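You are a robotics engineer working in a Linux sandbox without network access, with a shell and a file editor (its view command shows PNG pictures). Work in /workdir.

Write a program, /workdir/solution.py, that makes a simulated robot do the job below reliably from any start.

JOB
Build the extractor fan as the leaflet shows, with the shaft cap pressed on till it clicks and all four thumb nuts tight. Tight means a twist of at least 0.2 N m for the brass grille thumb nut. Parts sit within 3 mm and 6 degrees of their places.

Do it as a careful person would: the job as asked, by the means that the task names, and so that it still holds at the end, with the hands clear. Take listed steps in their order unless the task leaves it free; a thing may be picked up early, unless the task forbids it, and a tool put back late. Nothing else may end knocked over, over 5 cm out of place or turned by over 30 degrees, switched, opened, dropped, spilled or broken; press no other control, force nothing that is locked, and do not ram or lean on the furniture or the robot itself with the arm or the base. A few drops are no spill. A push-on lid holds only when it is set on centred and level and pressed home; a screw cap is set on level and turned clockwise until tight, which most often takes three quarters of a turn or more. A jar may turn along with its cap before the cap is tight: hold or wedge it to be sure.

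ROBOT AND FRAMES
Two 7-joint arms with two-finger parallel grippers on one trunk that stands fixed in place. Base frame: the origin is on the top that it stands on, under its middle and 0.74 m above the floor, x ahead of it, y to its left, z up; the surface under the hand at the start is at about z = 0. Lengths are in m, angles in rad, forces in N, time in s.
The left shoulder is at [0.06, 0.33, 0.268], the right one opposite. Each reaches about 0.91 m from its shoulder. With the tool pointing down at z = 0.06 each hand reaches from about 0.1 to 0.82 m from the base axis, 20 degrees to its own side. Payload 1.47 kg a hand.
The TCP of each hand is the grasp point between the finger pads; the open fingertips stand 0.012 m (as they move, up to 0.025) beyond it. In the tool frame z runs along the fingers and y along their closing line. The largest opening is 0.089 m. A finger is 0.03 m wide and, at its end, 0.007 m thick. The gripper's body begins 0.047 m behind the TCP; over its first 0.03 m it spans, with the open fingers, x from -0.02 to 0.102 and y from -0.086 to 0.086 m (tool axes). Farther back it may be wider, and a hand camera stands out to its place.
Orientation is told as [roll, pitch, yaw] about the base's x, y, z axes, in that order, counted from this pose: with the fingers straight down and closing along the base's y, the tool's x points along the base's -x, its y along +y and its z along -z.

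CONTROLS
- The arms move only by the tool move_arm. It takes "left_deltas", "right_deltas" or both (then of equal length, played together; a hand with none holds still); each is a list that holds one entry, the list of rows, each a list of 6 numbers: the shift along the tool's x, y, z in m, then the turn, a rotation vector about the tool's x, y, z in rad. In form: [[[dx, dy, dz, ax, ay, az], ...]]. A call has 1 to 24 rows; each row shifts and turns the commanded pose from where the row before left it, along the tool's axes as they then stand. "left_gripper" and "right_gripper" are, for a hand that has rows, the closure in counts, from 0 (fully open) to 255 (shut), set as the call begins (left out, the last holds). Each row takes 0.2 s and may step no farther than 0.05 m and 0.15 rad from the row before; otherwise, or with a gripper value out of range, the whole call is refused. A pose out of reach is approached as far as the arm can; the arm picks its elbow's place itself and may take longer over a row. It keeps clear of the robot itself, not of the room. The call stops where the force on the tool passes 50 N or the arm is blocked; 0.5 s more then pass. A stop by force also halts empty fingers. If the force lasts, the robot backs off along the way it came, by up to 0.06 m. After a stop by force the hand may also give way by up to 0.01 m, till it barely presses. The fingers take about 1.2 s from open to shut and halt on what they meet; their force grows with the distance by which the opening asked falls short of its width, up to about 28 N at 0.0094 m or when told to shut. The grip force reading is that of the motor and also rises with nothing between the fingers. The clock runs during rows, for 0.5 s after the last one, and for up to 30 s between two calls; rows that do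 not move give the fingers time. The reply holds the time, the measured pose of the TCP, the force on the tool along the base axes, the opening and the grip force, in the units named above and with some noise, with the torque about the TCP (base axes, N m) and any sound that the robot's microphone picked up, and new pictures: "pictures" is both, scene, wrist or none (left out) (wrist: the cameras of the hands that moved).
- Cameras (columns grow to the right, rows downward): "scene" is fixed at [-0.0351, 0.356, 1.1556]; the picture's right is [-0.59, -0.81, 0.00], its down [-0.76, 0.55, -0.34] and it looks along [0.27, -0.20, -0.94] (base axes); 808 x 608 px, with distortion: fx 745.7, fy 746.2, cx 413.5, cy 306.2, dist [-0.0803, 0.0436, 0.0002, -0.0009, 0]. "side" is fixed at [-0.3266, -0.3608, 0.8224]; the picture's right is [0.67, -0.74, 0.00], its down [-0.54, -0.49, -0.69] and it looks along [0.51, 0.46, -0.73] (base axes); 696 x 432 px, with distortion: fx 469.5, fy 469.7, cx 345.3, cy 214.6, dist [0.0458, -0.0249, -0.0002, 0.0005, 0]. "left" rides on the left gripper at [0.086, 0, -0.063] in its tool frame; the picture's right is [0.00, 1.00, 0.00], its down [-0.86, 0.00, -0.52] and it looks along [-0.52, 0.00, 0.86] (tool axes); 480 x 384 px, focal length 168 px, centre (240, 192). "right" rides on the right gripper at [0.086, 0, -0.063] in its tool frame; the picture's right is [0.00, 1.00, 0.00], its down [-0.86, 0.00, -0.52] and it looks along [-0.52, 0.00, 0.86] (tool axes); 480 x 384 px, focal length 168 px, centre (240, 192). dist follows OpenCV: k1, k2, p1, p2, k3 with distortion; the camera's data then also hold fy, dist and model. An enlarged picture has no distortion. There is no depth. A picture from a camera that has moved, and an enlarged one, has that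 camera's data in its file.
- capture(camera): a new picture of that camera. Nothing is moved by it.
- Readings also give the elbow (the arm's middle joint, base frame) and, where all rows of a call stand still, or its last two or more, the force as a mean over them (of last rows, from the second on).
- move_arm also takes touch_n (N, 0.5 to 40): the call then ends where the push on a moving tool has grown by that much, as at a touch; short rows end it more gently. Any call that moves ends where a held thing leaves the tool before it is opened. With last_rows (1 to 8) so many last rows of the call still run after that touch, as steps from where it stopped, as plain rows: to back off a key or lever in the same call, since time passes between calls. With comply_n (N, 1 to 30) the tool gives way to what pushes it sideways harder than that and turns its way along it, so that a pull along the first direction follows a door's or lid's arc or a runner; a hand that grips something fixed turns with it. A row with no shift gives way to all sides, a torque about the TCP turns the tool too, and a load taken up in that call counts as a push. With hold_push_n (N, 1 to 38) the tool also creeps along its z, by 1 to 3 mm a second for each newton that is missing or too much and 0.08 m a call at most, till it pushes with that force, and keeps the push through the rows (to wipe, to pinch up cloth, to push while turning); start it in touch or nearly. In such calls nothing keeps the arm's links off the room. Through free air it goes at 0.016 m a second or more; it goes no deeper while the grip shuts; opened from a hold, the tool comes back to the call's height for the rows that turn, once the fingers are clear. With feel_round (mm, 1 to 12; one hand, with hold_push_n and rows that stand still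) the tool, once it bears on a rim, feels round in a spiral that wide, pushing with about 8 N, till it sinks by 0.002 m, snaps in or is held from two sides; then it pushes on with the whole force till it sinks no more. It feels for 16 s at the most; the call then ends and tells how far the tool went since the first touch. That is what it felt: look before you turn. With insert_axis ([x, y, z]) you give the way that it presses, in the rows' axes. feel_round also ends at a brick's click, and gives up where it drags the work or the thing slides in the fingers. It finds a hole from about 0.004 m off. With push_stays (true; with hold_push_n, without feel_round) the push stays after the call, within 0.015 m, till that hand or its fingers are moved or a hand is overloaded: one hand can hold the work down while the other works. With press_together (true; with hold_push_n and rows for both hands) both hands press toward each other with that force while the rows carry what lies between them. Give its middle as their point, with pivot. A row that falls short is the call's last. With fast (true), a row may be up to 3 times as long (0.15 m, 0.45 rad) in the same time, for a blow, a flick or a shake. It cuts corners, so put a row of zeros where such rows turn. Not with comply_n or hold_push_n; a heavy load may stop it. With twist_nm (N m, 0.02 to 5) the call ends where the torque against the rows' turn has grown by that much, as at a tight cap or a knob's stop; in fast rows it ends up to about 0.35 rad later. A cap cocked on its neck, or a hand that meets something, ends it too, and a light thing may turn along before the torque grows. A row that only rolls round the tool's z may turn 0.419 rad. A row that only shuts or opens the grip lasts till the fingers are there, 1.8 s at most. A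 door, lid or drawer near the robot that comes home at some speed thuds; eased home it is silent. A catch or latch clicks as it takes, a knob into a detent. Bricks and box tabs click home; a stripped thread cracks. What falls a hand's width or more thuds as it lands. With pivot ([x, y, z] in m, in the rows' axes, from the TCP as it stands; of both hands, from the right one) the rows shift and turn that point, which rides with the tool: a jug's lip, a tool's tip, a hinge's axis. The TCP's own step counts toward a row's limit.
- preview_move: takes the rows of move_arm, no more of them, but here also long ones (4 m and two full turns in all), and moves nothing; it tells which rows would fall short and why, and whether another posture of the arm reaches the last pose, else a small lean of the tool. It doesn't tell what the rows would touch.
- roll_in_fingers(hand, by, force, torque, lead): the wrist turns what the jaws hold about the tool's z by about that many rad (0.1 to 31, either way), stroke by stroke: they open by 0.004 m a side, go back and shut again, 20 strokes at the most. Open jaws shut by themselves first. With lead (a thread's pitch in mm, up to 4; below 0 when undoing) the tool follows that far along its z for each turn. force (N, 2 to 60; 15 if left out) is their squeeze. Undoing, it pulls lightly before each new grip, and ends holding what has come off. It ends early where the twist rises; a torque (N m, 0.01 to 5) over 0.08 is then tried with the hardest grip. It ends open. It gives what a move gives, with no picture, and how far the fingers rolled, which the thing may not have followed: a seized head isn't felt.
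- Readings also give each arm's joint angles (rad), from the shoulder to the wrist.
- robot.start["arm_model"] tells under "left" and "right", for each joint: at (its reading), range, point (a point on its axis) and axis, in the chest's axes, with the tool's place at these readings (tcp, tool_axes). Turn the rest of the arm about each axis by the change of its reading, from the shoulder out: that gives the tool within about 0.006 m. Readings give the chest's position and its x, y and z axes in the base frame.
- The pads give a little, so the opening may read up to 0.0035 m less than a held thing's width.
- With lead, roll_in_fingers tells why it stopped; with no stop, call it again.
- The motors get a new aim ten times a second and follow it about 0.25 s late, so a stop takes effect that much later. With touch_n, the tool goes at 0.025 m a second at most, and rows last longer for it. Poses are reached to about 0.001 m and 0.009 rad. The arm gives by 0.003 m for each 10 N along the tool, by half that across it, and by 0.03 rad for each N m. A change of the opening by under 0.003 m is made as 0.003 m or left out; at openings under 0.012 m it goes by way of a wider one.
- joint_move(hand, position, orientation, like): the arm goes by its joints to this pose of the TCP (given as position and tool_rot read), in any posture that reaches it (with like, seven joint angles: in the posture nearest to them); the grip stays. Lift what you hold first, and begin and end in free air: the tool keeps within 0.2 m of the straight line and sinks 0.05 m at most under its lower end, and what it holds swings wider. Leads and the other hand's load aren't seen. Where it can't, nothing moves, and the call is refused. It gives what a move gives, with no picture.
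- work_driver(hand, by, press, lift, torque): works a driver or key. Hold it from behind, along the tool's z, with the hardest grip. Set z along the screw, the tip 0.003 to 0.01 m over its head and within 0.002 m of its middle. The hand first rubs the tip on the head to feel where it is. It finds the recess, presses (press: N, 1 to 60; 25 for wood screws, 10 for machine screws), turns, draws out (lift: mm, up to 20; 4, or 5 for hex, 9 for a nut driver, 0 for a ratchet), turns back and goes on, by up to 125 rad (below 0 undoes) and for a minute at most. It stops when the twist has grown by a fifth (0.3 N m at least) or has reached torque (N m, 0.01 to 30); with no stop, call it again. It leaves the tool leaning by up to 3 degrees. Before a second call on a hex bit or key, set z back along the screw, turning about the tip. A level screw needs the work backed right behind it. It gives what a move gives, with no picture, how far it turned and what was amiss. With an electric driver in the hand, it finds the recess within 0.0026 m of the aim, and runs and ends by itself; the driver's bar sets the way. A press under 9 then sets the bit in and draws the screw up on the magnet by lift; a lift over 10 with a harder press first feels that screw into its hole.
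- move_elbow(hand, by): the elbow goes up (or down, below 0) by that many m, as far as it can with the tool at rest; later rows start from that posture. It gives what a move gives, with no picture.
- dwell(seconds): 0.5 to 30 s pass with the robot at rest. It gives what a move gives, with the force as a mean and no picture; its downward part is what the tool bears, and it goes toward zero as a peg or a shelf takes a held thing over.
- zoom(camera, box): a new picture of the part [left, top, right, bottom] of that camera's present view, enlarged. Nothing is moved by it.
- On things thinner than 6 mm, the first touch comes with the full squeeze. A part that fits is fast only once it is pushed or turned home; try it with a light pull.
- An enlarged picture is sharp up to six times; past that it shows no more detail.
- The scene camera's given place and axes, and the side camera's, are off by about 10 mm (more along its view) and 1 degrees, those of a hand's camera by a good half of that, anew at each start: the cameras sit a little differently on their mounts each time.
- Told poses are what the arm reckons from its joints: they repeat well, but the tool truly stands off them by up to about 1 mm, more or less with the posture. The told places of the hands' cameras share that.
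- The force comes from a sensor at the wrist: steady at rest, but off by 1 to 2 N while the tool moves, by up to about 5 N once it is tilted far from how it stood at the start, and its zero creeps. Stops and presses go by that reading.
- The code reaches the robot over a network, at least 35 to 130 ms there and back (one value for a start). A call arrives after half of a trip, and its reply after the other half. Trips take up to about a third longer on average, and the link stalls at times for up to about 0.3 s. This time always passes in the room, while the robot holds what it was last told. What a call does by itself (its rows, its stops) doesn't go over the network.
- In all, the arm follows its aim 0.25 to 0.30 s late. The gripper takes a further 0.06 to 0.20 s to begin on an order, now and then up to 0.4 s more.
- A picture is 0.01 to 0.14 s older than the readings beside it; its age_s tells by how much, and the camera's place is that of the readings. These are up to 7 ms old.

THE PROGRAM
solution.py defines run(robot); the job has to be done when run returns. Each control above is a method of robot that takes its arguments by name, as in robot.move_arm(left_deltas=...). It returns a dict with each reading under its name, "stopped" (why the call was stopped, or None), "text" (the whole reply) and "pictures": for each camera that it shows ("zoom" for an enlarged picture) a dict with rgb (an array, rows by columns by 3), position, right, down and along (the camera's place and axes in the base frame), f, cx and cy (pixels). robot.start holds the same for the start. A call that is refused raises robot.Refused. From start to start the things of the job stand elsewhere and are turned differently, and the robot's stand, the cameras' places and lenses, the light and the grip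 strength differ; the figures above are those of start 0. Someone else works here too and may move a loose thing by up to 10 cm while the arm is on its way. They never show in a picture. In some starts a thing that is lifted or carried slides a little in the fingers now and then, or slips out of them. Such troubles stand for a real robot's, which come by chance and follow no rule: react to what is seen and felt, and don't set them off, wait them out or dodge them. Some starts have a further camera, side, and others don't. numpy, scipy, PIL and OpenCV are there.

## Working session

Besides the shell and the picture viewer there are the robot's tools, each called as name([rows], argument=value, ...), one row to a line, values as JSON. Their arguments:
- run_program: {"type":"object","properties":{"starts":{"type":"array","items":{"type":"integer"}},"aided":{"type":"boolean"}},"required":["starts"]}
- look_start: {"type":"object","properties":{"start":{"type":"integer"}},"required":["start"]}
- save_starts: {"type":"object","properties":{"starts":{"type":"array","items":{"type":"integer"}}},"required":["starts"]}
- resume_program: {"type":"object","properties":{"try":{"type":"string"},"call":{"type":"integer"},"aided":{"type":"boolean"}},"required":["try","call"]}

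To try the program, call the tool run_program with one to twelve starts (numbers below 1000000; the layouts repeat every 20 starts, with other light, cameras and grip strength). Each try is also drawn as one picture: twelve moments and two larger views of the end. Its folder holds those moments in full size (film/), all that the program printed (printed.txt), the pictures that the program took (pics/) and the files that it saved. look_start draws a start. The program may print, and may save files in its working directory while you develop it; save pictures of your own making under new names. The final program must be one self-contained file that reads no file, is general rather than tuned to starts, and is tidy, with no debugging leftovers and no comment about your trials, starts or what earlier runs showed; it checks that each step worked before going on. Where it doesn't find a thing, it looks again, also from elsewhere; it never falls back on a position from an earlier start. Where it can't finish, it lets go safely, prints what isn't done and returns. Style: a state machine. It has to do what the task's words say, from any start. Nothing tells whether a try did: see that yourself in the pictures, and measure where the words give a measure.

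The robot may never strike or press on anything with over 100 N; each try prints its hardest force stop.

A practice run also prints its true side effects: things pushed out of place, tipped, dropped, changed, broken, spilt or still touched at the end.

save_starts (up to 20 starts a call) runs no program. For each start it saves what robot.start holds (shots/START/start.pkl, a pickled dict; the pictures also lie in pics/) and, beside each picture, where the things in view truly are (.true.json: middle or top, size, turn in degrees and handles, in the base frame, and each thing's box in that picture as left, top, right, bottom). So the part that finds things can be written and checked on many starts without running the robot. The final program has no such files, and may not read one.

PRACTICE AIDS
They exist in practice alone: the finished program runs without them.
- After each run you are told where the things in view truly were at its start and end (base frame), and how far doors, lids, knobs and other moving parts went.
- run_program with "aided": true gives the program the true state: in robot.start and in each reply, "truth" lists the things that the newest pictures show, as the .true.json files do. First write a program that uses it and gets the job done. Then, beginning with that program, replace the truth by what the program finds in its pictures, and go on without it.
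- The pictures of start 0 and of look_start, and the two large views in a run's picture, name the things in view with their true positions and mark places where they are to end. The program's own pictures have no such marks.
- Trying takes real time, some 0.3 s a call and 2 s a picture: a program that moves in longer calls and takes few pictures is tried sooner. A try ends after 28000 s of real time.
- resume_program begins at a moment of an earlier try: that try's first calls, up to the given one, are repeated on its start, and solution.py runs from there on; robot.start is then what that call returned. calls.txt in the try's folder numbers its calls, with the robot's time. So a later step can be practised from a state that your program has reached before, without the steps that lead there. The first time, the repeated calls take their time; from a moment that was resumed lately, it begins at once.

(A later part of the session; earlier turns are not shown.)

```bash
cd /workdir; cat src/30_vision.py src/35_find.py
```

```text
# ---------------------------------------------------------------- pictures

class View:
    """A picture, the camera's pose, and what may stand in front of the things in it."""

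    def __init__(self, picture, mount=Pose(), covers=(), gains=1.0):
        self.rgb = np.ascontiguousarray(picture["rgb"], np.uint8)
        axes = np.array([picture[k] for k in ("right", "down", "along")], float).T
        self.told = Pose(picture["position"], axes)
        self.camera = self.told @ mount
        self.f = vec(picture["f"], picture.get("fy", picture["f"]))
        self.centre = vec(picture["cx"], picture["cy"]) - 0.5
        self.dist = picture.get("dist")
        self.size = vec(self.rgb.shape[1], self.rgb.shape[0])
        self.covers = list(covers)
        self.tone = cv2.GaussianBlur((self.rgb * gains).astype(np.float32), (0, 0), 0.8)

    def without(self, uncover):
        """The same view, less the covers for which uncover holds."""
        view = copy.copy(self)
        view.covers = [cover for cover in self.covers if not uncover(cover)]
        return view

    def project(self, points):
        c = self.camera.into(points)
        xy = c[..., :2] / np.maximum(c[..., 2:], 1e-4)
        if self.dist is not None:
            r2 = np.minimum((xy ** 2).sum(-1, keepdims=True), 2.5)
            xy = xy * (1 + self.dist[0] * r2 + self.dist[1] * r2 ** 2)
        return xy * self.f + self.centre

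    def rays(self, uv):
        """The directions through pixels of a picture without distortion."""
        xy = (np.asarray(uv, float) - self.centre) / self.f
        return unit(np.insert(xy, 2, 1, axis=-1) @ self.camera.R.T)

    def on_level(self, uv, z):
        ray = self.rays(uv)
        return self.camera.p + ray * (z - self.camera.p[2]) / np.minimum(ray[..., 2:], -1e-3)

    def pixel(self, point):
        """The size of a pixel at that point, in m."""
        return max(self.camera.into(point)[2], 0.02) / self.f[0]

    def shows(self, points, margin=3):
        uv = self.project(points)
        seen = ((uv > margin) & (uv < self.size - 1 - margin)).all(-1)
        for cover in self.covers:
            seen[seen] = ~cover.hides(self.camera.p, points[seen], 0.0007)
        return seen

    def share_shown(self, thing):
        return self.shows(thing.points[::1 + len(thing.points) // 150]).mean()

    def outline(self, thing, spacing=5, whole=False):
        """The edge points of a thing that should show, and their tangents (base frame)."""
        eye = thing.pose.into(self.camera.p)
        edges = thing.shape.edges(eye, spacing * self.pixel(thing.middle))
        towards = unit(eye - edges[:, :3])
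        keep = ~thing.shape.hides(eye, edges[:, :3] + 0.0006 * towards, -0.0001)
        keep &= np.abs((towards * edges[:, 3:]).sum(1)) < 0.97
        points, tangents = thing.pose.out(edges[keep, :3]), edges[keep, 3:] @ thing.pose.R.T
        seen = slice(None) if whole else self.shows(points)
        return points[seen], tangents[seen]

    def find_edges(self, points, tangents, reach):
        """Looks across the outline for the likeliest edge within reach of each point.

        Gives the direction of each search, how far along it the edge lies, and its clearness.
        """
        uv = self.project(points)
        along = unit(self.project(points + 1e-4 * tangents) - uv)
        across = along[:, ::-1] * (1, -1)
        slant = np.stack([((self.project(points + 1e-4 * d) - uv) * across).sum(1) / 1e-4
                          for d in (X, Y, Z)], 1)
        reach = max(reach / self.pixel(points.mean(0)), 2.0)
        step = max(0.5, reach / 14)
        offsets = np.arange(-reach - 2 * step, reach + 2.5 * step, step)
        at = uv[:, None] + across[:, None] * offsets[:, None]
        tone = sum(sample(self.tone, at + k * along[:, None]) for k in (-1.5, 0, 1.5)) / 3
        level = tone.mean((1, 2))[:, None] + 20
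        slope = norm(np.gradient(tone, axis=1), axis=2) / level / min(step, 1.5)
        a, b, c = slope[:, :-2], slope[:, 1:-1], slope[:, 2:]
        clearness = np.where((b >= a) & (b > c), b ** 2 / (b ** 2 + 0.04 ** 2), 0)
        i, k = np.arange(len(uv)), (clearness * np.exp(-(offsets[1:-1] / reach) ** 2)).argmax(1)
        fine = 0.5 * (a - c)[i, k] / np.minimum((a - 2 * b + c)[i, k], -1e-9)
        found = offsets[k + 1] + step * np.clip(fine, -1, 1)
        return unit(slant), found / norm(slant, axis=1), clearness[i, k]


def sample(image, uv):
    uv = np.clip(uv, -10, 4000).astype(np.float32)
    return cv2.remap(image, uv[..., 0], uv[..., 1], cv2.INTER_LINEAR,
                     borderMode=cv2.BORDER_REPLICATE)


# ---------------------------------------------------------------- fitting shapes to pictures

Fit = namedtuple("Fit", "thing score spread")
FRAME_SCORE = 0.73


def leeway(shift, swing, axes=np.eye(3)):
    """How far a pose may be off along and about these axes: its columns are such errors."""
    return np.kron(np.eye(2), axes) * np.r_[np.broadcast_to(shift, 3), np.broadcast_to(swing, 3)]


def fit_edges(views, guess, free, reach):
    """Moves a thing, within its leeway, till its outline lies on the edges in the views."""
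    x, thing, pivot = np.zeros(6), guess, guess.middle
    for reach in np.r_[np.geomspace(reach, 0.0006, 6), 0.0005]:
        rows, offsets, weights, scales = [], [], [], []
        for view in views:
            points, tangents = view.outline(thing)
            if len(points) < 4:
                continue
            across, offset, clearness = view.find_edges(points, tangents, reach)
            pixel = view.pixel(pivot)
            rows.append(np.hstack([across, np.cross(points - thing.middle, across)]) @ free)
            offsets.append(offset)
            noise = np.hypot(0.5 * pixel, 0.0001 + reach / 8)
            weights.append(clearness * min(1, 60 / len(points)) / noise ** 2)
            scales.append(np.full(len(points), max(reach / 3, 0.7 * pixel)))
        if not rows:
            return Fit(guess, 0.0, free @ free.T)
        J, offset, weight, scale = map(np.concatenate, (rows, offsets, weights, scales))
        step = np.zeros(6)
        for strictness in (0.3, 1, 1, 1):
            w = weight / (1 + ((offset - J @ step) / scale) ** 2) ** strictness
            spread = np.linalg.inv(J.T @ (J * w[:, None]) + np.eye(6))
            step = spread @ (J.T @ (w * offset) - x)
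        x += step
        twist = free @ x
        thing = guess.at(guess.pose.turned(twist[3:], pivot).shifted(twist[:3]))
    return Fit(thing, edge_marks(views, thing).mean(), free @ spread @ free.T)


def edge_marks(views, thing):
    """For each point of a thing's outline, from 0 to 1, how well it lies on a clear edge."""
    marks = [np.zeros(1)]
    for view in views:
        points, tangents = view.outline(thing)
        if len(points) >= 4:
            near = np.hypot(0.00035, 0.9 * view.pixel(thing.middle))
            _, offset, clearness = view.find_edges(points, tangents, 1.5 * near)
            marks.append(np.sqrt(clearness) * np.exp(-0.5 * (offset / near) ** 2))
    return np.concatenate(marks)


def find_frame(view):
    """Searches a whole picture for the frame's plate and bore, and fits the best guesses."""
    cell, level = 0.003, MAT_TOP + PLATE_TOP
    grid = np.stack(np.meshgrid(np.arange(0, 0.75, cell), np.arange(-0.6, 0.6, cell), [level],
                                indexing="ij"), -1)[:, :, 0]
    seen = view.shows(grid.reshape(-1, 3)).reshape(grid.shape[:2])
    grey = cv2.GaussianBlur(np.log(sample(view.tone, view.project(grid)).sum(2) + 30), (0, 0), 1.3)
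    dx, dy = np.gradient(grey)
    lie = (dx + 1j * dy) ** 2 / (dx ** 2 + dy ** 2 + 0.04 ** 2) * seen
    guesses = []
    for yaw in np.radians(np.arange(-40, 50, 10)):
        edges = np.vstack([e for solid in FRAME.solids[:2] for e in solid.edges(None, cell)])
        edges = edges[edges[:, 2] > PLATE_TOP - 0.001].reshape(-1, 3) @ turn(Z * yaw).T
        stencil = np.zeros((75, 75), complex)
        stencil[tuple(np.round(edges[::2, :2].T / cell).astype(int) + 37)] = \
            -(edges[1::2, 0] + 1j * edges[1::2, 1]) ** 2
        match = sum(cv2.filter2D(part(lie), -1, part(stencil)) for part in (np.real, np.imag))
        for peak in np.argwhere(match == cv2.dilate(match, np.ones((21, 21)))):
            guesses.append((match[tuple(peak)], grid[tuple(peak)] - Z * PLATE_TOP, yaw))
    guesses.sort(key=lambda guess: -guess[0])
    fits = [fit_edges([view], Thing(FRAME, upright(p, yaw)), leeway(0.015, (0.02, 0.02, 0.1)), 0.007)
            for _, p, yaw in guesses[:6]]
    return max(fits, key=lambda fit: fit.score * min(1, view.share_shown(fit.thing) / 0.7))


def calibrate(sightings, mount):
    """The camera's true mount and the frame's pose, from (view, fit of the frame) pairs."""
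    slack = leeway(0.0004, 0.0015) ** 2
    first = sightings[0][1].thing.pose

    def unpack(x):
        return mount @ Pose(x[:3], turn(x[3:6])), upright((x[6], x[7], MAT_TOP), x[8])

    def misses(x):
        mounted, frame = unpack(x)
        found = [x[:6] / 0.02]
        for view, fit in sightings:
            seen = fit.thing.at(view.camera @ (view.told @ mounted).inv() @ frame)
            miss = np.r_[seen.middle - fit.thing.middle, turn_of(seen.pose.R @ fit.thing.pose.R.T)]
            found.append(np.linalg.solve(np.linalg.cholesky(fit.spread + slack), miss))
        return np.concatenate(found)

    result = least_squares(misses, np.r_[np.zeros(6), first.p[:2], first.yaw], loss="soft_l1")
    return (*unpack(result.x), float(np.sqrt(np.mean(result.fun ** 2))))
# ---------------------------------------------------------------- finding parts in pictures

COLOUR_SHARE = 0.45


class Patch:
    """A square of a picture, redrawn to scale on the level of its centre."""

    def __init__(self, view, centre, cell, half_width):
        self.eye, self.centre, self.cell = view.camera.p, centre, cell
        self.half = int(half_width / cell)
        steps = np.arange(-self.half, self.half + 1) * cell
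        self.points = centre + np.stack(np.meshgrid(steps, steps, [0], indexing="ij"), -1)[:, :, 0]
        self.seen = view.shows(self.points.reshape(-1, 3)).reshape(self.points.shape[:2])
        blur, uv = 0.4 * cell / view.pixel(centre), view.project(self.points)
        self.log = np.log(sample(cv2.GaussianBlur(view.tone, (0, 0), blur), uv) + 4)
        self.glare = sample(view.rgb, uv)[..., :2].min(2) > 235

    @classmethod
    def of_part(cls, view, middle, kind):
        radius = kind.shape.radius
        return cls(view, middle, min(radius / 16, 0.004), radius + min(2 * radius, 0.08))

    def cells(self, points):
        rays = points - self.eye
        on_level = self.eye + rays * (self.centre[2] - self.eye[2]) / np.minimum(rays[:, 2:], -1e-3)
        return np.clip((on_level - self.centre)[:, :2] / self.cell + self.half, 0, 2 * self.half)

    def behind(self, thing, grow=0.0):
        """The cells that lie within a thing's silhouette."""
        far = 3 * self.points.reshape(-1, 3) - 2 * self.eye
        return thing.hides(self.eye, far, grow).reshape(self.seen.shape)

    def ridges(self, image, width):
        """By how much the spots and streaks narrower than width stand out of an image."""
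        disc = cv2.getStructuringElement(cv2.MORPH_ELLIPSE, (int(width / self.cell) | 1,) * 2)
        return cv2.morphologyEx(image, cv2.MORPH_TOPHAT, disc)

    def colour(self, name):
        """The cells that have a part's colour; the mat counts as grey."""
        red, blue = self.log[..., 0] - self.log[..., 1], self.log[..., 2] - self.log[..., 1]
        light, warm = self.log.mean(2), red - blue
        if name == "red":
            found = red + 0.6 * blue > 0.25
        elif name == "yellow":
            found = (blue < -0.3) & (red > -0.1) & (red + 0.6 * blue < 0.25) | self.glare
        elif name == "green":
            found = (red < -0.25) & (blue < -0.15)
        elif name == "black":
            dim = np.minimum(light, np.percentile(light[self.seen], 35) if self.seen.any() else 0)
            found = (self.ridges(-dim, 0.028) > 0.22) & (np.abs(red) < 0.2) & (blue > -0.1)
        elif name == "blue":
            found = blue + 0.1 * np.minimum(self.ridges(-light, 0.075), 0.8) > 0.12
        elif name == "cream":
            found = ((self.ridges(warm, 0.024) + 0.5 * self.ridges(light, 0.024) > 0.15)
                     & (warm > 0.08) & (blue > -0.3) & (red < 0.3))
        else:
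            found = (self.ridges(light, 0.05) > 0.15) & (np.abs(warm) < 0.17)
        return found & self.seen

    def grain(self):
        """The edges as complex numbers: twice the direction across them, and their clearness."""
        dx, dy = np.gradient(cv2.GaussianBlur(self.log, (0, 0), 0.9), axis=(0, 1))
        return ((dx + 1j * dy) ** 2).sum(2) / ((dx ** 2 + dy ** 2).sum(2) + 0.003) * self.seen

    def colour_share(self, thing):
        """How much more of a part's colour lies on its main body than round it."""
        colour, blot = self.colour(thing.kind.colour), thing.kind.blot
        body = self.behind(Thing(Shape(thing.shape.solids[0]), thing.pose), -0.001) & self.seen
        rim = self.behind(thing, 0.5 * blot) & ~self.behind(thing, 0.15 * blot) & self.seen
        return colour[body].sum() / max(body.sum(), 1) - colour[rim].sum() / max(rim.sum(), 1)

    def seeds(self, kind, free):
        """The points among the free cells where a part's colour gathers, the likeliest first."""
        colour = (self.colour(kind.colour) & free).astype(np.float32)
        share = cv2.GaussianBlur(colour, (0, 0), 0.7 * kind.blot / self.cell)
        around_it = cv2.dilate(share, np.ones((int(3 * kind.blot / self.cell) | 1,) * 2))
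        peaks = (share >= around_it) & (share > 0.3)
        return list(self.points[peaks][np.argsort(-share[peaks])])


def likely_poses(view, kind, seed):
    """Slides a part's outline about a seed, in every attitude; gives the best matches first.

    The seed's height is that of the surface on which the part is taken to lie.
    """
    uv = view.project(seed)
    patch = Patch.of_part(view, view.on_level(uv, seed[2] + kind.shape.centre[2]), kind)
    slide = 18
    grain, colour = (sliding_window_view(np.pad(image, slide), (2 * slide + 1,) * 2)
                     for image in (patch.grain(), patch.colour(kind.colour)))
    body = kind.shape.solids[0].points
    body = 0.7 * body + 0.3 * body.mean(0)
    spacing = 2 * patch.cell / view.pixel(patch.centre)
    matches = []
    for attitude in kind.attitudes:
        thing = kind.at(Pose(R=attitude))
        middle = view.on_level(uv, seed[2] + thing.middle[2] - thing.foot)
        thing = kind.at(Pose(middle - thing.middle, attitude))
        points, tangents = view.outline(thing, spacing, whole=True)
        at, inside = patch.cells(points), patch.cells(thing.pose.out(body))
        along = unit(patch.cells(points + 1e-4 * tangents) - at) @ (1, -1j)
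        match = (np.tensordot(-along ** 2, grain[tuple(at.round().astype(int).T)], 1).real / len(at)
                 + 0.5 * colour[tuple(inside.round().astype(int).T)].mean(0))
        shift = np.array(np.unravel_index(match.argmax(), match.shape)) - slide
        matches.append((match.max(), thing.at(thing.pose.shifted(np.r_[shift * patch.cell, 0]))))
    return [thing for _, thing in sorted(matches, key=lambda match: -match[0])]


def fit_part(view, guess, off):
    """Fits a part that may be off by about so much across the line of sight."""
    sight = turn(tipping(Z, view.camera.p - guess.middle))
    swing = min(2 * off / guess.shape.radius, 0.2)
    return fit_edges([view], guess, leeway((off, off, 0.008), swing, sight), off)


def is_there(view, fit):
    thing = fit.thing
    return (fit.score > thing.kind.score and view.share_shown(thing) > 0.6 and
            Patch.of_part(view, thing.middle, thing.kind).colour_share(thing) > COLOUR_SHARE)


def recognise(view, kind, seed):
    """The fit of the part of that kind which lies at a seed, or None."""
    seed = view.on_level(view.project(likely_poses(view, kind, seed)[0].middle), seed[2])
    guesses = likely_poses(view, kind, seed)
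    standing = [guess for guess in guesses[4:] if guess.pose.tilt < 0.01][:1]
    fits = []
    for batch in (guesses[:4] + standing, guesses[4:28 if kind.shape.radius < 0.02 else 8]):
        fits += [fit_part(view, guess, min(kind.shape.radius / 7, 0.008)) for guess in batch]
        best = max(fits, key=lambda fit: (edge_marks([view], fit.thing) - 0.55).sum())
        if best.score < 0.5 or best.score > 0.88 and best.thing.pose.tilt < 0.1:
            break
    return best if is_there(view, best) else None


def set_straight(view, fit, supports, levels):
    """A fitted part, stood upright on one of the levels if the picture allows that."""
    thing = fit.thing
    if thing.kind.either_end and thing.pose.tilt > np.pi / 2:
        thing = thing.at(thing.pose.turned(np.pi * thing.pose.R[:, 0], thing.middle))
    for level in sorted(levels, key=lambda z: abs(z - thing.foot)):
        if thing.pose.tilt > 0.35 or abs(level - thing.foot) > 0.012:
            break
        middle = view.on_level(view.project(thing.middle), level + thing.shape.centre[2])
        stood = thing.at(upright(middle - thing.shape.centre, thing.pose.yaw))
        stood, score, _ = fit_edges([view], stood, leeway((0.002, 0.002, 0), (0, 0, 0.05)), 0.002)
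        if score > fit.score - 0.08 and abs(least_gap([stood], supports)) < 0.0015:
            return stood
    return thing
```

```bash
cd /workdir; cat src/40_arm.py
```

```text
# ---------------------------------------------------------------- the arms

FULL_OPENING = 0.0888
PALM = -0.0463
CAMERA = Pose((0.086, 0, -0.063), np.array([Y, (-0.8565, 0, -0.5162), (-0.5162, 0, 0.8565)]).T)
CAMERA_CASE = Shape(Box((0.062, -0.025, -0.10), (0.106, 0.025, -0.046)),
                    Box((0.03, -0.015, -0.15), (0.09, 0.015, -0.09)))
LINK_MARGIN = 0.012
GIVE = 0.00045          # how far the arm gives along the tool, per newton
STILL = [0.0] * 6


def fingertip(opening):
    """How far beyond the TCP the fingertips stand."""
    return np.sqrt(0.055 ** 2 - (opening / 2 - 0.0089) ** 2) - 0.030


@functools.lru_cache(None)
def gripper(opening):
    tip, inner = fingertip(opening), opening / 2
    fingers = [Box((-half, side * y0, tip - z0), (half, side * (inner + thick), tip - z1))
               for half, y0, thick, z0, z1 in ((0.016, inner, 0.0095, 0, 0.022),
                                               (0.016, inner, 0.018, 0.022, 0.042),
                                               (0.02, min(inner, 0.03), 0.038, 0.042, 0.095))
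               for side in (-1, 1)]
    return Shape(*fingers, Box((-0.021, -0.04, -0.08), (0.021, 0.04, PALM)),
                 Cylinder(0.08, -0.15, -0.077), Box((-0.052, -0.022, -0.12), (0, 0.022, -0.078)))


class Linkage:
    """An arm's kinematics and its bulk, as balls. A posture is a list of seven joint angles."""

    def __init__(self, start, hand):
        model = start["arm_model"][hand]
        chest = Pose(start["chest position"], np.array(start["chest axes"]).T)
        self.side = 1 if hand == "left" else -1
        self.known, self.limits = np.array(model["at"]), np.array(model["range"])
        self.pivots, self.axes = chest.out(model["point"]), unit(model["axis"] @ chest.R.T)
        self.tcp = chest @ Pose(model["tcp"], np.array(model["tool_axes"]).T)
        self.shoulder = self.pivots[0]
        balls = [(link, a + t * (b - a), r) for link, a, b, r in self.capsules()
                 for t in np.linspace(0, 1, 2 + int(norm(b - a) / 0.04))]
        self.link, self.centres, self.radii = (np.array(column) for column in zip(*balls))
        foot = flat(self.shoulder)[:2]
        self.stand = Thing(Shape(Cylinder(0.096, 0, 0.32, foot), Cylinder(0.128, 0, 0.012, foot),
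                                 Box((-0.085, -0.04, 0), (0, 0.04, 0.06), Pose(np.r_[foot, 0]))))

    def capsules(self):
        _, lateral, upper, hinge, fore, cross, flange = -self.side * self.axes
        s, e, w, f = self.pivots[[1, 3, 4, 6]]
        knee = w - 0.245 * fore
        chains = ((2, 0.048, s + 0.03 * lateral, s + 0.09 * lateral,
                   s + 0.08 * lateral + 0.09 * upper, s + 0.16 * upper),
                  (3, 0.047, s + 0.16 * upper, e + 0.035 * hinge, e - 0.08 * hinge),
                  (4, 0.045, e - 0.08 * hinge, knee - 0.07 * hinge, knee, w - 0.16 * fore),
                  (5, 0.035, w - 0.14 * fore, w - 0.06 * fore - 0.06 * cross, w - 0.06 * cross),
                  (6, 0.041, w - 0.05 * cross, w + 0.01 * cross, f - 0.12 * flange, f))
        return [(link, a, b, r) for link, r, *ends in chains for a, b in zip(ends, ends[1:])]

    def links(self, posture):
        """How each link has turned and shifted from where the model gives it."""
        turns, shifts = [np.eye(3)], [np.zeros(3)]
        for pivot, axis, by in zip(self.pivots, self.axes, posture - self.known):
            joint = turn(axis * by)
            shifts.append(shifts[-1] + turns[-1] @ (pivot - joint @ pivot))
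            turns.append(turns[-1] @ joint)
        return np.array(turns), np.array(shifts)

    def tool_at(self, posture):
        turns, shifts = self.links(posture)
        return Pose(shifts[7], turns[7]) @ self.tcp

    def balls(self, posture):
        turns, shifts = self.links(posture)
        return np.einsum("nij,nj->ni", turns[self.link], self.centres) + shifts[self.link]

    def steer(self, posture, goal, moving=np.ones(7), stride=0.15):
        """Moves the joints as little as it can to bring the tool straight to a pose."""
        for _ in range(45):
            turns, shifts = self.links(posture)
            tool = Pose(shifts[7], turns[7]) @ self.tcp
            error = np.r_[goal.p - tool.p, turn_of(goal.R @ tool.R.T)]
            if norm(error) < 3e-4:
                return posture
            axes = np.einsum("nij,nj->ni", turns[:7], self.axes)
            pivots = np.einsum("nij,nj->ni", turns[:7], self.pivots) + shifts[:7]
            J = np.hstack([np.cross(axes, tool.p - pivots), axes]).T * moving
            step = J.T @ np.linalg.solve(J @ J.T + 1e-4 * np.eye(6), error)
            posture = posture + step / max(1, np.abs(step).max() / stride)
        return None

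    def allows(self, posture, spare=0.12):
        return posture is not None and bool(
            ((posture > self.limits[:, 0] + spare) & (posture < self.limits[:, 1] - spare)).all())

    def follow(self, posture, goal):
        """The posture in which a straight move to a pose ends, or None."""
        posture = self.steer(posture, goal)
        return posture if self.allows(posture) else None

    def postures(self, goal):
        """Postures that reach a pose, with the elbow first upright and then swung aside."""
        wrist = goal.p - 0.25 * goal.axis - self.shoulder
        bearing = -self.side * np.arctan2(wrist[1], wrist[0])
        for swivel in (0, 0.7, -0.7, 1.4, -1.4):
            seed = vec(bearing - swivel, 0, swivel, 1.3, 0, 1.3, 0)
            x = goal.R[:, 0] @ self.tool_at(seed).R
            seed[6] = -self.side * np.arctan2(x[1], x[0])
            posture = self.steer(seed, goal, vec(1, 1, 0, 1, 1, 1, 1), 0.4)
            if posture is None and swivel == 0:
                return
            if posture is not None:
                posture[::2] = wrap(posture[::2])
                if self.allows(posture):
                    yield posture


def hand_at(tool, opening, load=None):
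    """The things that ride with the tool; a load's pose counts from the tool."""
    hand = [Thing(gripper(round(opening * 2, 3) / 2), tool), Thing(CAMERA_CASE, tool)]
    return hand + ([load.at(tool @ load.pose)] if load else [])


class Arm(Linkage):
    """An arm with its latest readings, its motions and its camera."""

    def __init__(self, robot, hand):
        super().__init__(robot.start, hand)
        self.robot, self.hand = robot, hand
        self.load, self.mount, self.gains = None, Pose(), np.ones(3)
        self.read(robot.start)

    def read(self, reply):
        def reading(name):
            return np.array(reply[f"{self.hand}_{name}"], float)

        axes = Rotation.from_euler("xyz", reading("tool_rot")).as_matrix() @ TOOL_DOWN
        self.tool, self.posture = Pose(reading("position"), axes), reading("joint angles")
        self.force, self.torque = reading("wrist_force"), reading("torque")
        self.opening = float(np.clip(reading("width"), 0, FULL_OPENING))
        self.stopped, self.text = reply.get("stopped") or "", reply.get("text", "")

    def bulk(self, posture=None):
        """The arm's links and its hand as things."""
        tool = self.tool if posture is None else self.tool_at(posture)
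        balls = self.balls(self.posture if posture is None else posture)
        return [Thing(Shape(Balls(balls, self.radii)))] + hand_at(tool, self.opening, self.load)

    def link_room(self, posture, obstacles, enough=0.03):
        """The room that the links have, from the obstacles and from the hand and the stand."""
        balls, radii = self.balls(posture), self.radii + LINK_MARGIN
        hand = hand_at(self.tool_at(posture), self.opening)
        inner, outer = self.link <= 3, self.link >= 5
        return min(*(thing.room(balls, radii, enough) for thing in obstacles),
                   *(thing.room(balls[inner], radii[inner], enough) for thing in hand),
                   (cdist(balls[inner], balls[outer]) - radii[inner, None] - radii[outer]).min(),
                   self.stand.room(balls[outer], radii[outer], enough))

    def room(self, posture, obstacles, enough=0.03):
        hand = hand_at(self.tool_at(posture), self.opening, self.load)
        return min(least_gap(hand, obstacles + [self.stand], enough),
                   self.link_room(posture, obstacles, enough))

    def way_is_free(self, a, b, obstacles, margin):
        """Whether the joints can go evenly from one posture to another."""
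        shares = np.linspace(0, 1, 3 + int(np.abs(b - a) @ (9, 9, 6, 7, 4, 4, 2.5)))[1:-1]
        start, end = self.tool_at(a).p, self.tool_at(b).p
        for share in shares[np.argsort(np.abs(shares - 0.5))]:
            posture = a + share * (b - a)
            p = self.tool_at(posture).p
            if norm(p - start - share * (end - start)) > 0.15 or p[2] < min(start[2], end[2]) - 0.03:
                return False
            if self.room(posture, obstacles) < margin:
                return False
        return True

    def route(self, goal, obstacles):
        """The postures by which the arm can get to a goal posture, or None."""
        here = self.posture
        margin = min(0.015, *(self.room(end, obstacles) - 0.003 for end in (here, goal)))
        stops = [here, goal]
        for height in (0.26, 0.38):
            raised = [self.follow(end, tool.shifted(Z * max(height - tool.p[2], 0)))
                      for end in (here, goal) for tool in [self.tool_at(end)]]
            stops += [posture for posture in raised if posture is not None]
        for bearing, bend in ((0.5, 1.5), (0.25, 2.3), (0.75, 2.3), (0.5, 2.3)):
            between = here + bearing * (goal - here)
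            stops.append(vec(between[0] + between[2], -0.35, 0, bend, 0, 1.2, between[6]))
        usable = [i for i in range(2, len(stops)) if self.room(stops[i], obstacles) > margin]

        @functools.lru_cache(None)
        def free(i, k):
            return self.way_is_free(stops[i], stops[k], obstacles, margin)

        for count in range(4):
            for vias in itertools.permutations(usable, count):
                path = (0, *vias, 1)
                if all(free(*sorted(leg)) for leg in zip(path, path[1:])):
                    return [stops[i] for i in path[1:]]
        return None

    def swing(self, posture, tool):
        angles = Rotation.from_matrix(tool.R @ TOOL_DOWN).as_euler("xyz")
        self.read(self.robot.joint_move(hand=self.hand, position=tool.p.tolist(),
                                        orientation=angles.tolist(), like=posture.tolist()))

    def play(self, rows, opening=None, **options):
        if opening is not None:
            options[f"{self.hand}_gripper"] = int(round(255 * (1 - opening / FULL_OPENING)))
        rows = [[float(v) for v in row] for row in rows]
        self.read(self.robot.move_arm(**{f"{self.hand}_deltas": [rows]}, **options))

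    def grip(self, opening):
        self.play([STILL], opening)

    def line(self, goal, step=0.04, **options):
        """Moves the tool straight to a pose; tells whether nothing stopped it."""
        start = self.tool
        count = 1 + int(max(norm(goal.p - start.p) / step, start.turn_to(goal) / 0.12))
        poses = [start.towards(goal, i / count) for i in range(count + 1)]
        rows = [np.r_[a.into(b.p), turn_of(a.R.T @ b.R)] for a, b in zip(poses, poses[1:])]
        for first in range(0, count, 24):
            self.play(rows[first:first + 24], **options)
            if self.stopped:
                return False
        return True

    def nudge(self, shift):
        """Shifts the tool's aim, and rests long enough for a steady force reading."""
        self.play([np.r_[shift @ self.tool.R, 0, 0, 0], STILL, STILL])

    def push(self, floor, force):
        """Presses straight down in small steps, giving way sideways, and then lets up.

        Ends at a height, at a force, or when something snaps in; gives the height reached
        and whether it snapped.
        """
        self.nudge(np.zeros(3))
        start, zero = self.tool.p, self.force
        aim, felt, snapped = start, np.zeros(3), False
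        for _ in range(60):
            if self.tool.p[2] < floor or felt[2] > force - 1 or snapped or self.stopped:
                break
            down = np.clip((force - felt[2]) * GIVE / 2, 0.0008, 0.003)
            shift = np.clip(flat(felt) * 0.00012, -0.001, 0.001) - Z * down
            self.nudge(shift)
            aim, felt, snapped = aim + shift, self.force - zero, "snap" in self.text
        reached, stopped = self.tool.p, self.stopped
        if not stopped:
            self.nudge(reached - aim)
        self.stopped = stopped or self.stopped
        return reached[2], snapped

    def roll(self, by, opening, end, **options):
        """Sets the grip and then rolls the tool about its z, bringing it to a place meanwhile."""
        count = 1 + int(abs(by) / 0.41)
        shift = (end - self.tool.p) @ self.tool.R / count
        rows = [np.r_[shift @ turn(Z * by * i / count), 0, 0, by / count] for i in range(count)]
        self.play([STILL] + rows, opening, **options)

    def picture(self, point=None, radius=None):
        """The hand camera's whole picture, or the part of it round a point, enlarged."""
        box = [0, 0, 480, 384]
        if point is not None:
            c = (self.tool @ CAMERA @ self.mount).into(point)
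            depth = max(c[2], 0.03)
            half = np.clip(168 * radius * norm(c) / depth ** 2 / 0.8, 40, 240) * vec(1, 0.8)
            middle = np.clip((240, 192) + 168 * c[:2] / depth, half, (480, 384) - half)
            box = np.r_[middle - half, middle + half].round().astype(int).tolist()
        return self.robot.zoom(camera=self.hand, box=box)["pictures"]["zoom"]
```

```bash
cd /workdir; cat src/45_cell.py src/47_scout.py
```

```text
# ---------------------------------------------------------------- the bench and getting about on it

class Setback(Exception):
    """A step did not work out."""


def is_frame(thing):
    return thing.shape is FRAME_BULK


class Bench:
    """What is known to be where."""

    def __init__(self):
        self.frame = None
        self.floor = [Thing(Shape(Box((0.15, -1, -0.04), (1, 1, 0.16))))]
        self.fixtures = [Thing(MAST)]
        self.loose = []
        self.fitted = []        # their poses count from the frame

    def lay_out(self, frame):
        self.frame = upright(flat(frame.p) + Z * MAT_TOP, wrap(frame.yaw, np.pi / 2))
        self.origin = upright(flat(frame.p), self.frame.yaw)
        self.floor = [Thing(Shape(solid), self.origin) for solid in (MAT, TOP)]
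        self.fixtures = [Thing(MAST)] + [Thing(Shape(solid), self.origin)
                                         for solid in (LEAFLET, *WALLS)]

    def fan(self):
        if self.frame is None:
            return []
        return [Thing(FRAME_BULK, self.frame)] + [t.at(self.frame @ t.pose) for t in self.fitted]

    def unfitted(self, kind):
        return kind.count - sum(thing.kind is kind for thing in self.fitted)

    def lying(self, kind):
        return [thing for thing in self.loose if thing.kind is kind]

    def can_hold(self, thing):
        """Whether a loose part could be there: resting on something, and inside no other."""
        fan, blot = self.fan(), thing.kind.blot
        others = [part for part in fan if part.kind is thing.kind]
        others += [part for part in self.loose if part.kind.blot > blot]
        return (thing.foot > -0.008 and least_gap([thing], others) > -0.002
                and least_gap([thing], self.floor + fan + others) < 0.006)

    def note(self, thing):
        """Enters a loose part, in place of what it overlaps or of the stalest one too many."""
        self.loose = [old for old in self.loose if old.gap(thing) > -0.003] + [thing]
        for surplus in self.lying(thing.kind)[:-self.unfitted(thing.kind)]:
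            self.loose.remove(surplus)

    def forget(self, thing):
        self.loose = [other for other in self.loose if other is not thing]

    def on_top(self, points):
        """Which of the points lie over the bench's top."""
        return (np.abs(self.origin.into(points)[..., :2]) < TOP.ends[1, :2] - 0.012).all(-1)

    def obstacles(self, but=None):
        loose = [thing for thing in self.loose if thing is not but]
        return self.floor + self.fixtures + self.fan() + loose


class Cell:
    """Both arms on the bench. One moves at a time, and the other makes way for it."""

    def __init__(self, robot):
        self.robot, self.bench = robot, Bench()
        self.arms = [Arm(robot, "left"), Arm(robot, "right")]
        self.active = self.arms[0]

    def other(self, arm):
        return self.arms[self.arms[0] is arm]

    def obstacles(self, arm, but=None):
        """What an arm has to keep clear of, even once the other has made way."""
        return self.bench.obstacles(but) + [self.other(arm).stand]

    def reach(self, arm, tools, obstacles, margin=0.0):
        """Postures along a run of straight moves that leave the links room, or None."""
        for posture in arm.postures(tools[0]):
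            run = []
            for tool in tools:
                posture = arm.follow(posture, tool)
                if posture is None or arm.link_room(posture, obstacles) < margin:
                    break
                run.append(posture)
            else:
                return run
        return None

    def travel(self, arm, posture, tool):
        route = arm.route(posture, self.obstacles(arm) + self.other(arm).bulk())
        for stop in route or ():
            self.active = arm
            arm.swing(stop, tool if stop is route[-1] else arm.tool_at(stop))
            if arm.stopped:
                raise Setback(f"the {arm.hand} arm was stopped on its way")
        return route is not None

    def parkings(self, arm):
        """Resting places for an arm with their postures: near to it, and far from the fan."""
        fan = self.bench.frame.p if self.bench.frame else 0.3 * X
        spots = [arm.shoulder + Z * rise + out * heading(bearing)
                 for bearing in np.arange(-1.75, 1.8, 0.35) for out, rise in ((0.3, 0.08), (0.22, 0.2))]
        spots.sort(key=lambda p: norm(p - arm.tool.p) / 5 - min(norm(flat(p - fan)), 0.5))
        for spot in spots:
            back = arm.shoulder - spot
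            tool = Pose(spot, pointing_down(np.arctan2(back[1], back[0])))
            for posture in arm.postures(tool):
                if arm.room(posture, self.obstacles(arm)) > 0.012:
                    yield posture, tool

    def go(self, arm, run, tool):
        """Takes an arm to the first posture of a run, with the other arm clear of all of it."""
        idle = self.other(arm)
        swept = [thing for posture in run for thing in arm.bulk(posture)]
        if least_gap(swept, idle.bulk(), 0.05) > 0.04 and self.travel(arm, run[0], tool):
            return True
        clear = (parking for parking in self.parkings(idle)
                 if least_gap(swept, idle.bulk(parking[0]), 0.05) > 0.04)
        for posture, parked in itertools.islice(clear, 4):
            if (arm.route(run[0], self.obstacles(arm) + idle.bulk(posture))
                    and self.travel(idle, posture, parked) and self.travel(arm, run[0], tool)):
                return True
        return False

    def covers(self, but=None, looking=None):
        """What may hide things from a camera; looking is the arm that bears the camera."""
        covers = self.bench.fixtures + self.bench.fan() + self.bench.loose
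        for arm in self.arms:
            covers += [arm.stand] + [thing for thing in arm.bulk()
                                     if arm is not looking or thing.shape is not CAMERA_CASE]
        return [thing for thing in covers if thing is not but]

    def view(self, arm, point=None, radius=None):
        return View(arm.picture(point, radius), arm.mount, self.covers(looking=arm), arm.gains)

    def visit(self, point, distance, shunned=()):
        """Brings a hand to where its camera sees a point, but not to a shunned pose."""
        def cost(choice):
            arm, tool, pitch = choice
            return (2 * pitch + 0.15 * arm.tool.turn_to(tool) + 0.3 * (arm is not self.active)
                    + 3 * abs(norm(flat(tool.p - arm.shoulder)) - 0.35))

        choices = [(arm, Pose(point - distance * axes[:, 2], axes), pitch)
                   for arm in self.arms for pitch in (0, 0.4, 0.8) for yaw in around(12)
                   for axes in [pointing_down(yaw, pitch)]]
        for arm, tool, _ in sorted(choices, key=cost):
            eye, hand, obstacles = (tool @ CAMERA).p, hand_at(tool, arm.opening), self.obstacles(arm)
            sight = point + np.linspace(0.03, distance, 20)[:, None] * unit(eye - point)
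            if (any(norm(eye - (pose @ CAMERA).p) < 0.08 for pose in shunned)
                    or min(thing.room(sight) for thing in obstacles + [arm.stand]) < 0.004
                    or least_gap(hand, obstacles + [arm.stand]) < 0.02
                    or least_gap(hand, [self.other(arm).stand], 0.09) < 0.08):
                continue
            run = self.reach(arm, [tool], obstacles, 0.005)
            if run and arm.bulk(run[0])[0].room(sight) > 0.01 and self.go(arm, run, tool):
                return arm
        return None

    def locate_frame(self):
        """Finds the frame roughly, in the first pictures or else in new ones."""
        def views():
            for name, picture in self.robot.start["pictures"].items():
                arm = next((arm for arm in self.arms if arm.hand == name), None)
                yield View(picture, covers=self.covers(looking=arm))
            for y in (0.0, 0.2, -0.2):
                arm = self.visit(vec(0.3, y, 0.17), 0.17)
                if arm:
                    yield self.view(arm)
                yield View(self.robot.capture(camera="scene")["pictures"]["scene"],
                           covers=self.covers())

        for view in views():
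            fit = find_frame(view)
            if fit.score > FRAME_SCORE and view.share_shown(fit.thing) > 0.5:
                return self.bench.lay_out(fit.thing.pose)
        raise Setback("the fan's frame is nowhere to be seen")

    def calibrate(self, arm):
        """Looks at the frame from all sides to learn where the hand's camera truly sits."""
        frame, sightings = self.bench.frame, []
        plans = []
        for i, yaw in enumerate(around(6)):
            tool = Pose(frame.p + Z * (0.21, 0.26)[i % 2] + 0.02 * heading(yaw), pointing_down(yaw))
            run = self.reach(arm, [tool], self.obstacles(arm))
            if run and arm.room(run[0], self.obstacles(arm)) > 0.005:
                plans.append((run, tool))
        towards = -np.sign(arm.posture[6])
        for run, tool in sorted(plans, key=lambda plan: towards * plan[0][0][6]):
            if not self.go(arm, run, tool):
                continue
            view = self.view(arm, frame.p + Z * PLATE_TOP, 0.12).without(is_frame)
            fit = find_frame(view)
            if fit.score > FRAME_SCORE and norm(fit.thing.pose.p - frame.p) < 0.08:
                sightings.append((view, fit))
        if len(sightings) < 3:
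            raise Setback(f"the {arm.hand} camera does not show the frame")
        mount, frame, miss = calibrate(sightings, arm.mount)
        if miss > 2.5:
            raise Setback(f"the {arm.hand} camera's pictures of the frame disagree")
        arm.mount = mount
        self.bench.lay_out(frame)
        floor = Patch(self.view(arm), self.bench.frame.p, 0.005, 0.25)
        points = self.bench.origin.into(floor.points[floor.seen])
        grey = np.exp(np.median(floor.log[floor.seen][MAT.distance(points - Z * 0.01) < -0.005], 0))
        arm.gains = grey.mean() / grey
# ---------------------------------------------------------------- keeping track of the parts

FAN_LEVELS = MAT_TOP + vec(0.013, PLATE_TOP, 0.065, 0.1, 0.129)


class Scout(Cell):
    """A cell that finds the loose parts with its hand cameras."""

    def close_up(self, arm, thing):
        """An enlarged view of a loose part, or of where one may be."""
        view = self.view(arm, thing.middle, 1.3 * thing.shape.radius + 0.012)
        return view.without(lambda cover: cover.kind is thing.kind and cover.gap(thing) < -0.001)

    def enter(self, view, fit):
        bench = self.bench
        thing = set_straight(view, fit, bench.floor + bench.fan(), (0, MAT_TOP, *FAN_LEVELS))
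        bench.note(thing)
        return thing

    def refit(self, arm, thing):
        """Looks closely at a known part; gives it as it lies now, or None if it is not there."""
        view = self.close_up(arm, thing)
        self.bench.forget(thing)
        fit = fit_part(view, thing, 0.002)
        if fit.score < 0.8 or not is_there(view, fit):
            seed = view.on_level(view.project(thing.middle), thing.foot)
            fit = recognise(view, thing.kind, seed)
        return self.enter(view, fit) if fit else None

    def examine(self, arm, kind, seed, levels):
        """Looks closely at a patch of a part's colour, which may lie on any of the levels."""
        eye = (arm.tool @ CAMERA).p
        spots = [eye + (seed - eye) * (eye[2] - level) / (eye[2] - seed[2]) for level in levels]
        view = self.close_up(arm, kind.at(Pose(spots[0] - flat(kind.shape.centre))))
        fits = [fit for spot in spots for fit in [recognise(view, kind, spot)] if fit]
        fits = [fit for fit in fits if self.bench.can_hold(fit.thing)]
        return self.enter(view, max(fits, key=lambda fit: fit.score)) if fits else None

    def scan(self, arm, astray=None):
        """Updates the loose parts in a hand camera's view; astray may also lie on the fan."""
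        bench, view = self.bench, self.view(arm)
        eye = view.camera.p
        sight = min(1.25 * eye[2], 0.36)
        for thing in bench.loose:
            alone = view.without(lambda cover: cover is thing)
            if (norm(flat(thing.middle - eye)) < sight and alone.share_shown(thing) > 0.8 and
                    Patch.of_part(alone, thing.middle, thing.kind).colour_share(thing) < 0.1):
                bench.forget(thing)
        view.covers, fan = self.covers(looking=arm), bench.fan()
        bare = view.without(lambda cover: is_frame(cover) or cover.kind and cover not in bench.loose)
        floor = Patch(bare, flat(eye) + Z * MAT_TOP / 2, 0.002, sight)
        behind = [floor.behind(thing, 0.003) for thing in fan]
        on_fan = np.any(behind, axis=0) | floor.behind(Thing(FRAME, bench.frame))
        free = cv2.erode(floor.seen.astype(np.uint8), np.ones((3, 3))) > 0
        free &= bench.on_top(floor.points) & (norm(floor.points - floor.centre, axis=2) < sight)
        for kind in sorted(LEAFLET_ORDER, key=lambda kind: -kind.blot):
            areas = [(free & ~on_fan, [MAT_TOP / 2])] if bench.unfitted(kind) else []
            if kind is astray:
                alike = [cells for thing, cells in zip(fan, behind)
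                         if thing.kind and thing.kind.colour == kind.colour]
                areas.append((floor.seen & on_fan & ~np.any(alike, axis=0), FAN_LEVELS))
            for area, levels in areas:
                for seed in floor.seeds(kind, area)[:8]:
                    if not any(thing.hides(eye, seed[None], 0.003)[0] for thing in bench.loose):
                        self.examine(arm, kind, seed, levels)
        return lambda points: view.shows(points) & (norm(flat(points - eye), axis=1) < 0.85 * sight)

    def search(self, done, near, astray=None, looks=24):
        """Looks over the bench, from a point outwards, till done() holds; tells if it does."""
        grid = np.stack(np.meshgrid(np.arange(-0.33, 0.3, 0.025), np.arange(-0.6, 0.61, 0.025),
                                    [MAT_TOP]), -1).reshape(-1, 3)
        spots = self.bench.origin.out(grid)
        spots = spots[np.all([thing.shape.distance(thing.pose.into(spots)) > 0.015
                              for thing in self.bench.fixtures + [arm.stand for arm in self.arms]], 0)]
        hope = np.exp(-norm(flat(spots - near), axis=1) / 0.25)
        apart, used = cdist(spots, spots), []
        for _ in range(looks):
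            if done():
                break
            best = np.argmax(np.exp(-(apart / 0.12) ** 2) @ hope * hope)
            arm = self.visit(spots[best], 0.25, used)
            if arm:
                used.append(arm.tool)
                shows = self.scan(arm, astray)
                hope[np.all([shows(spots + 0.015 * d) for d in (X, Y, -X, -Y)], 0)] *= 0.03
            hope[apart[best] < 0.04] *= 0.3
        return done()
```

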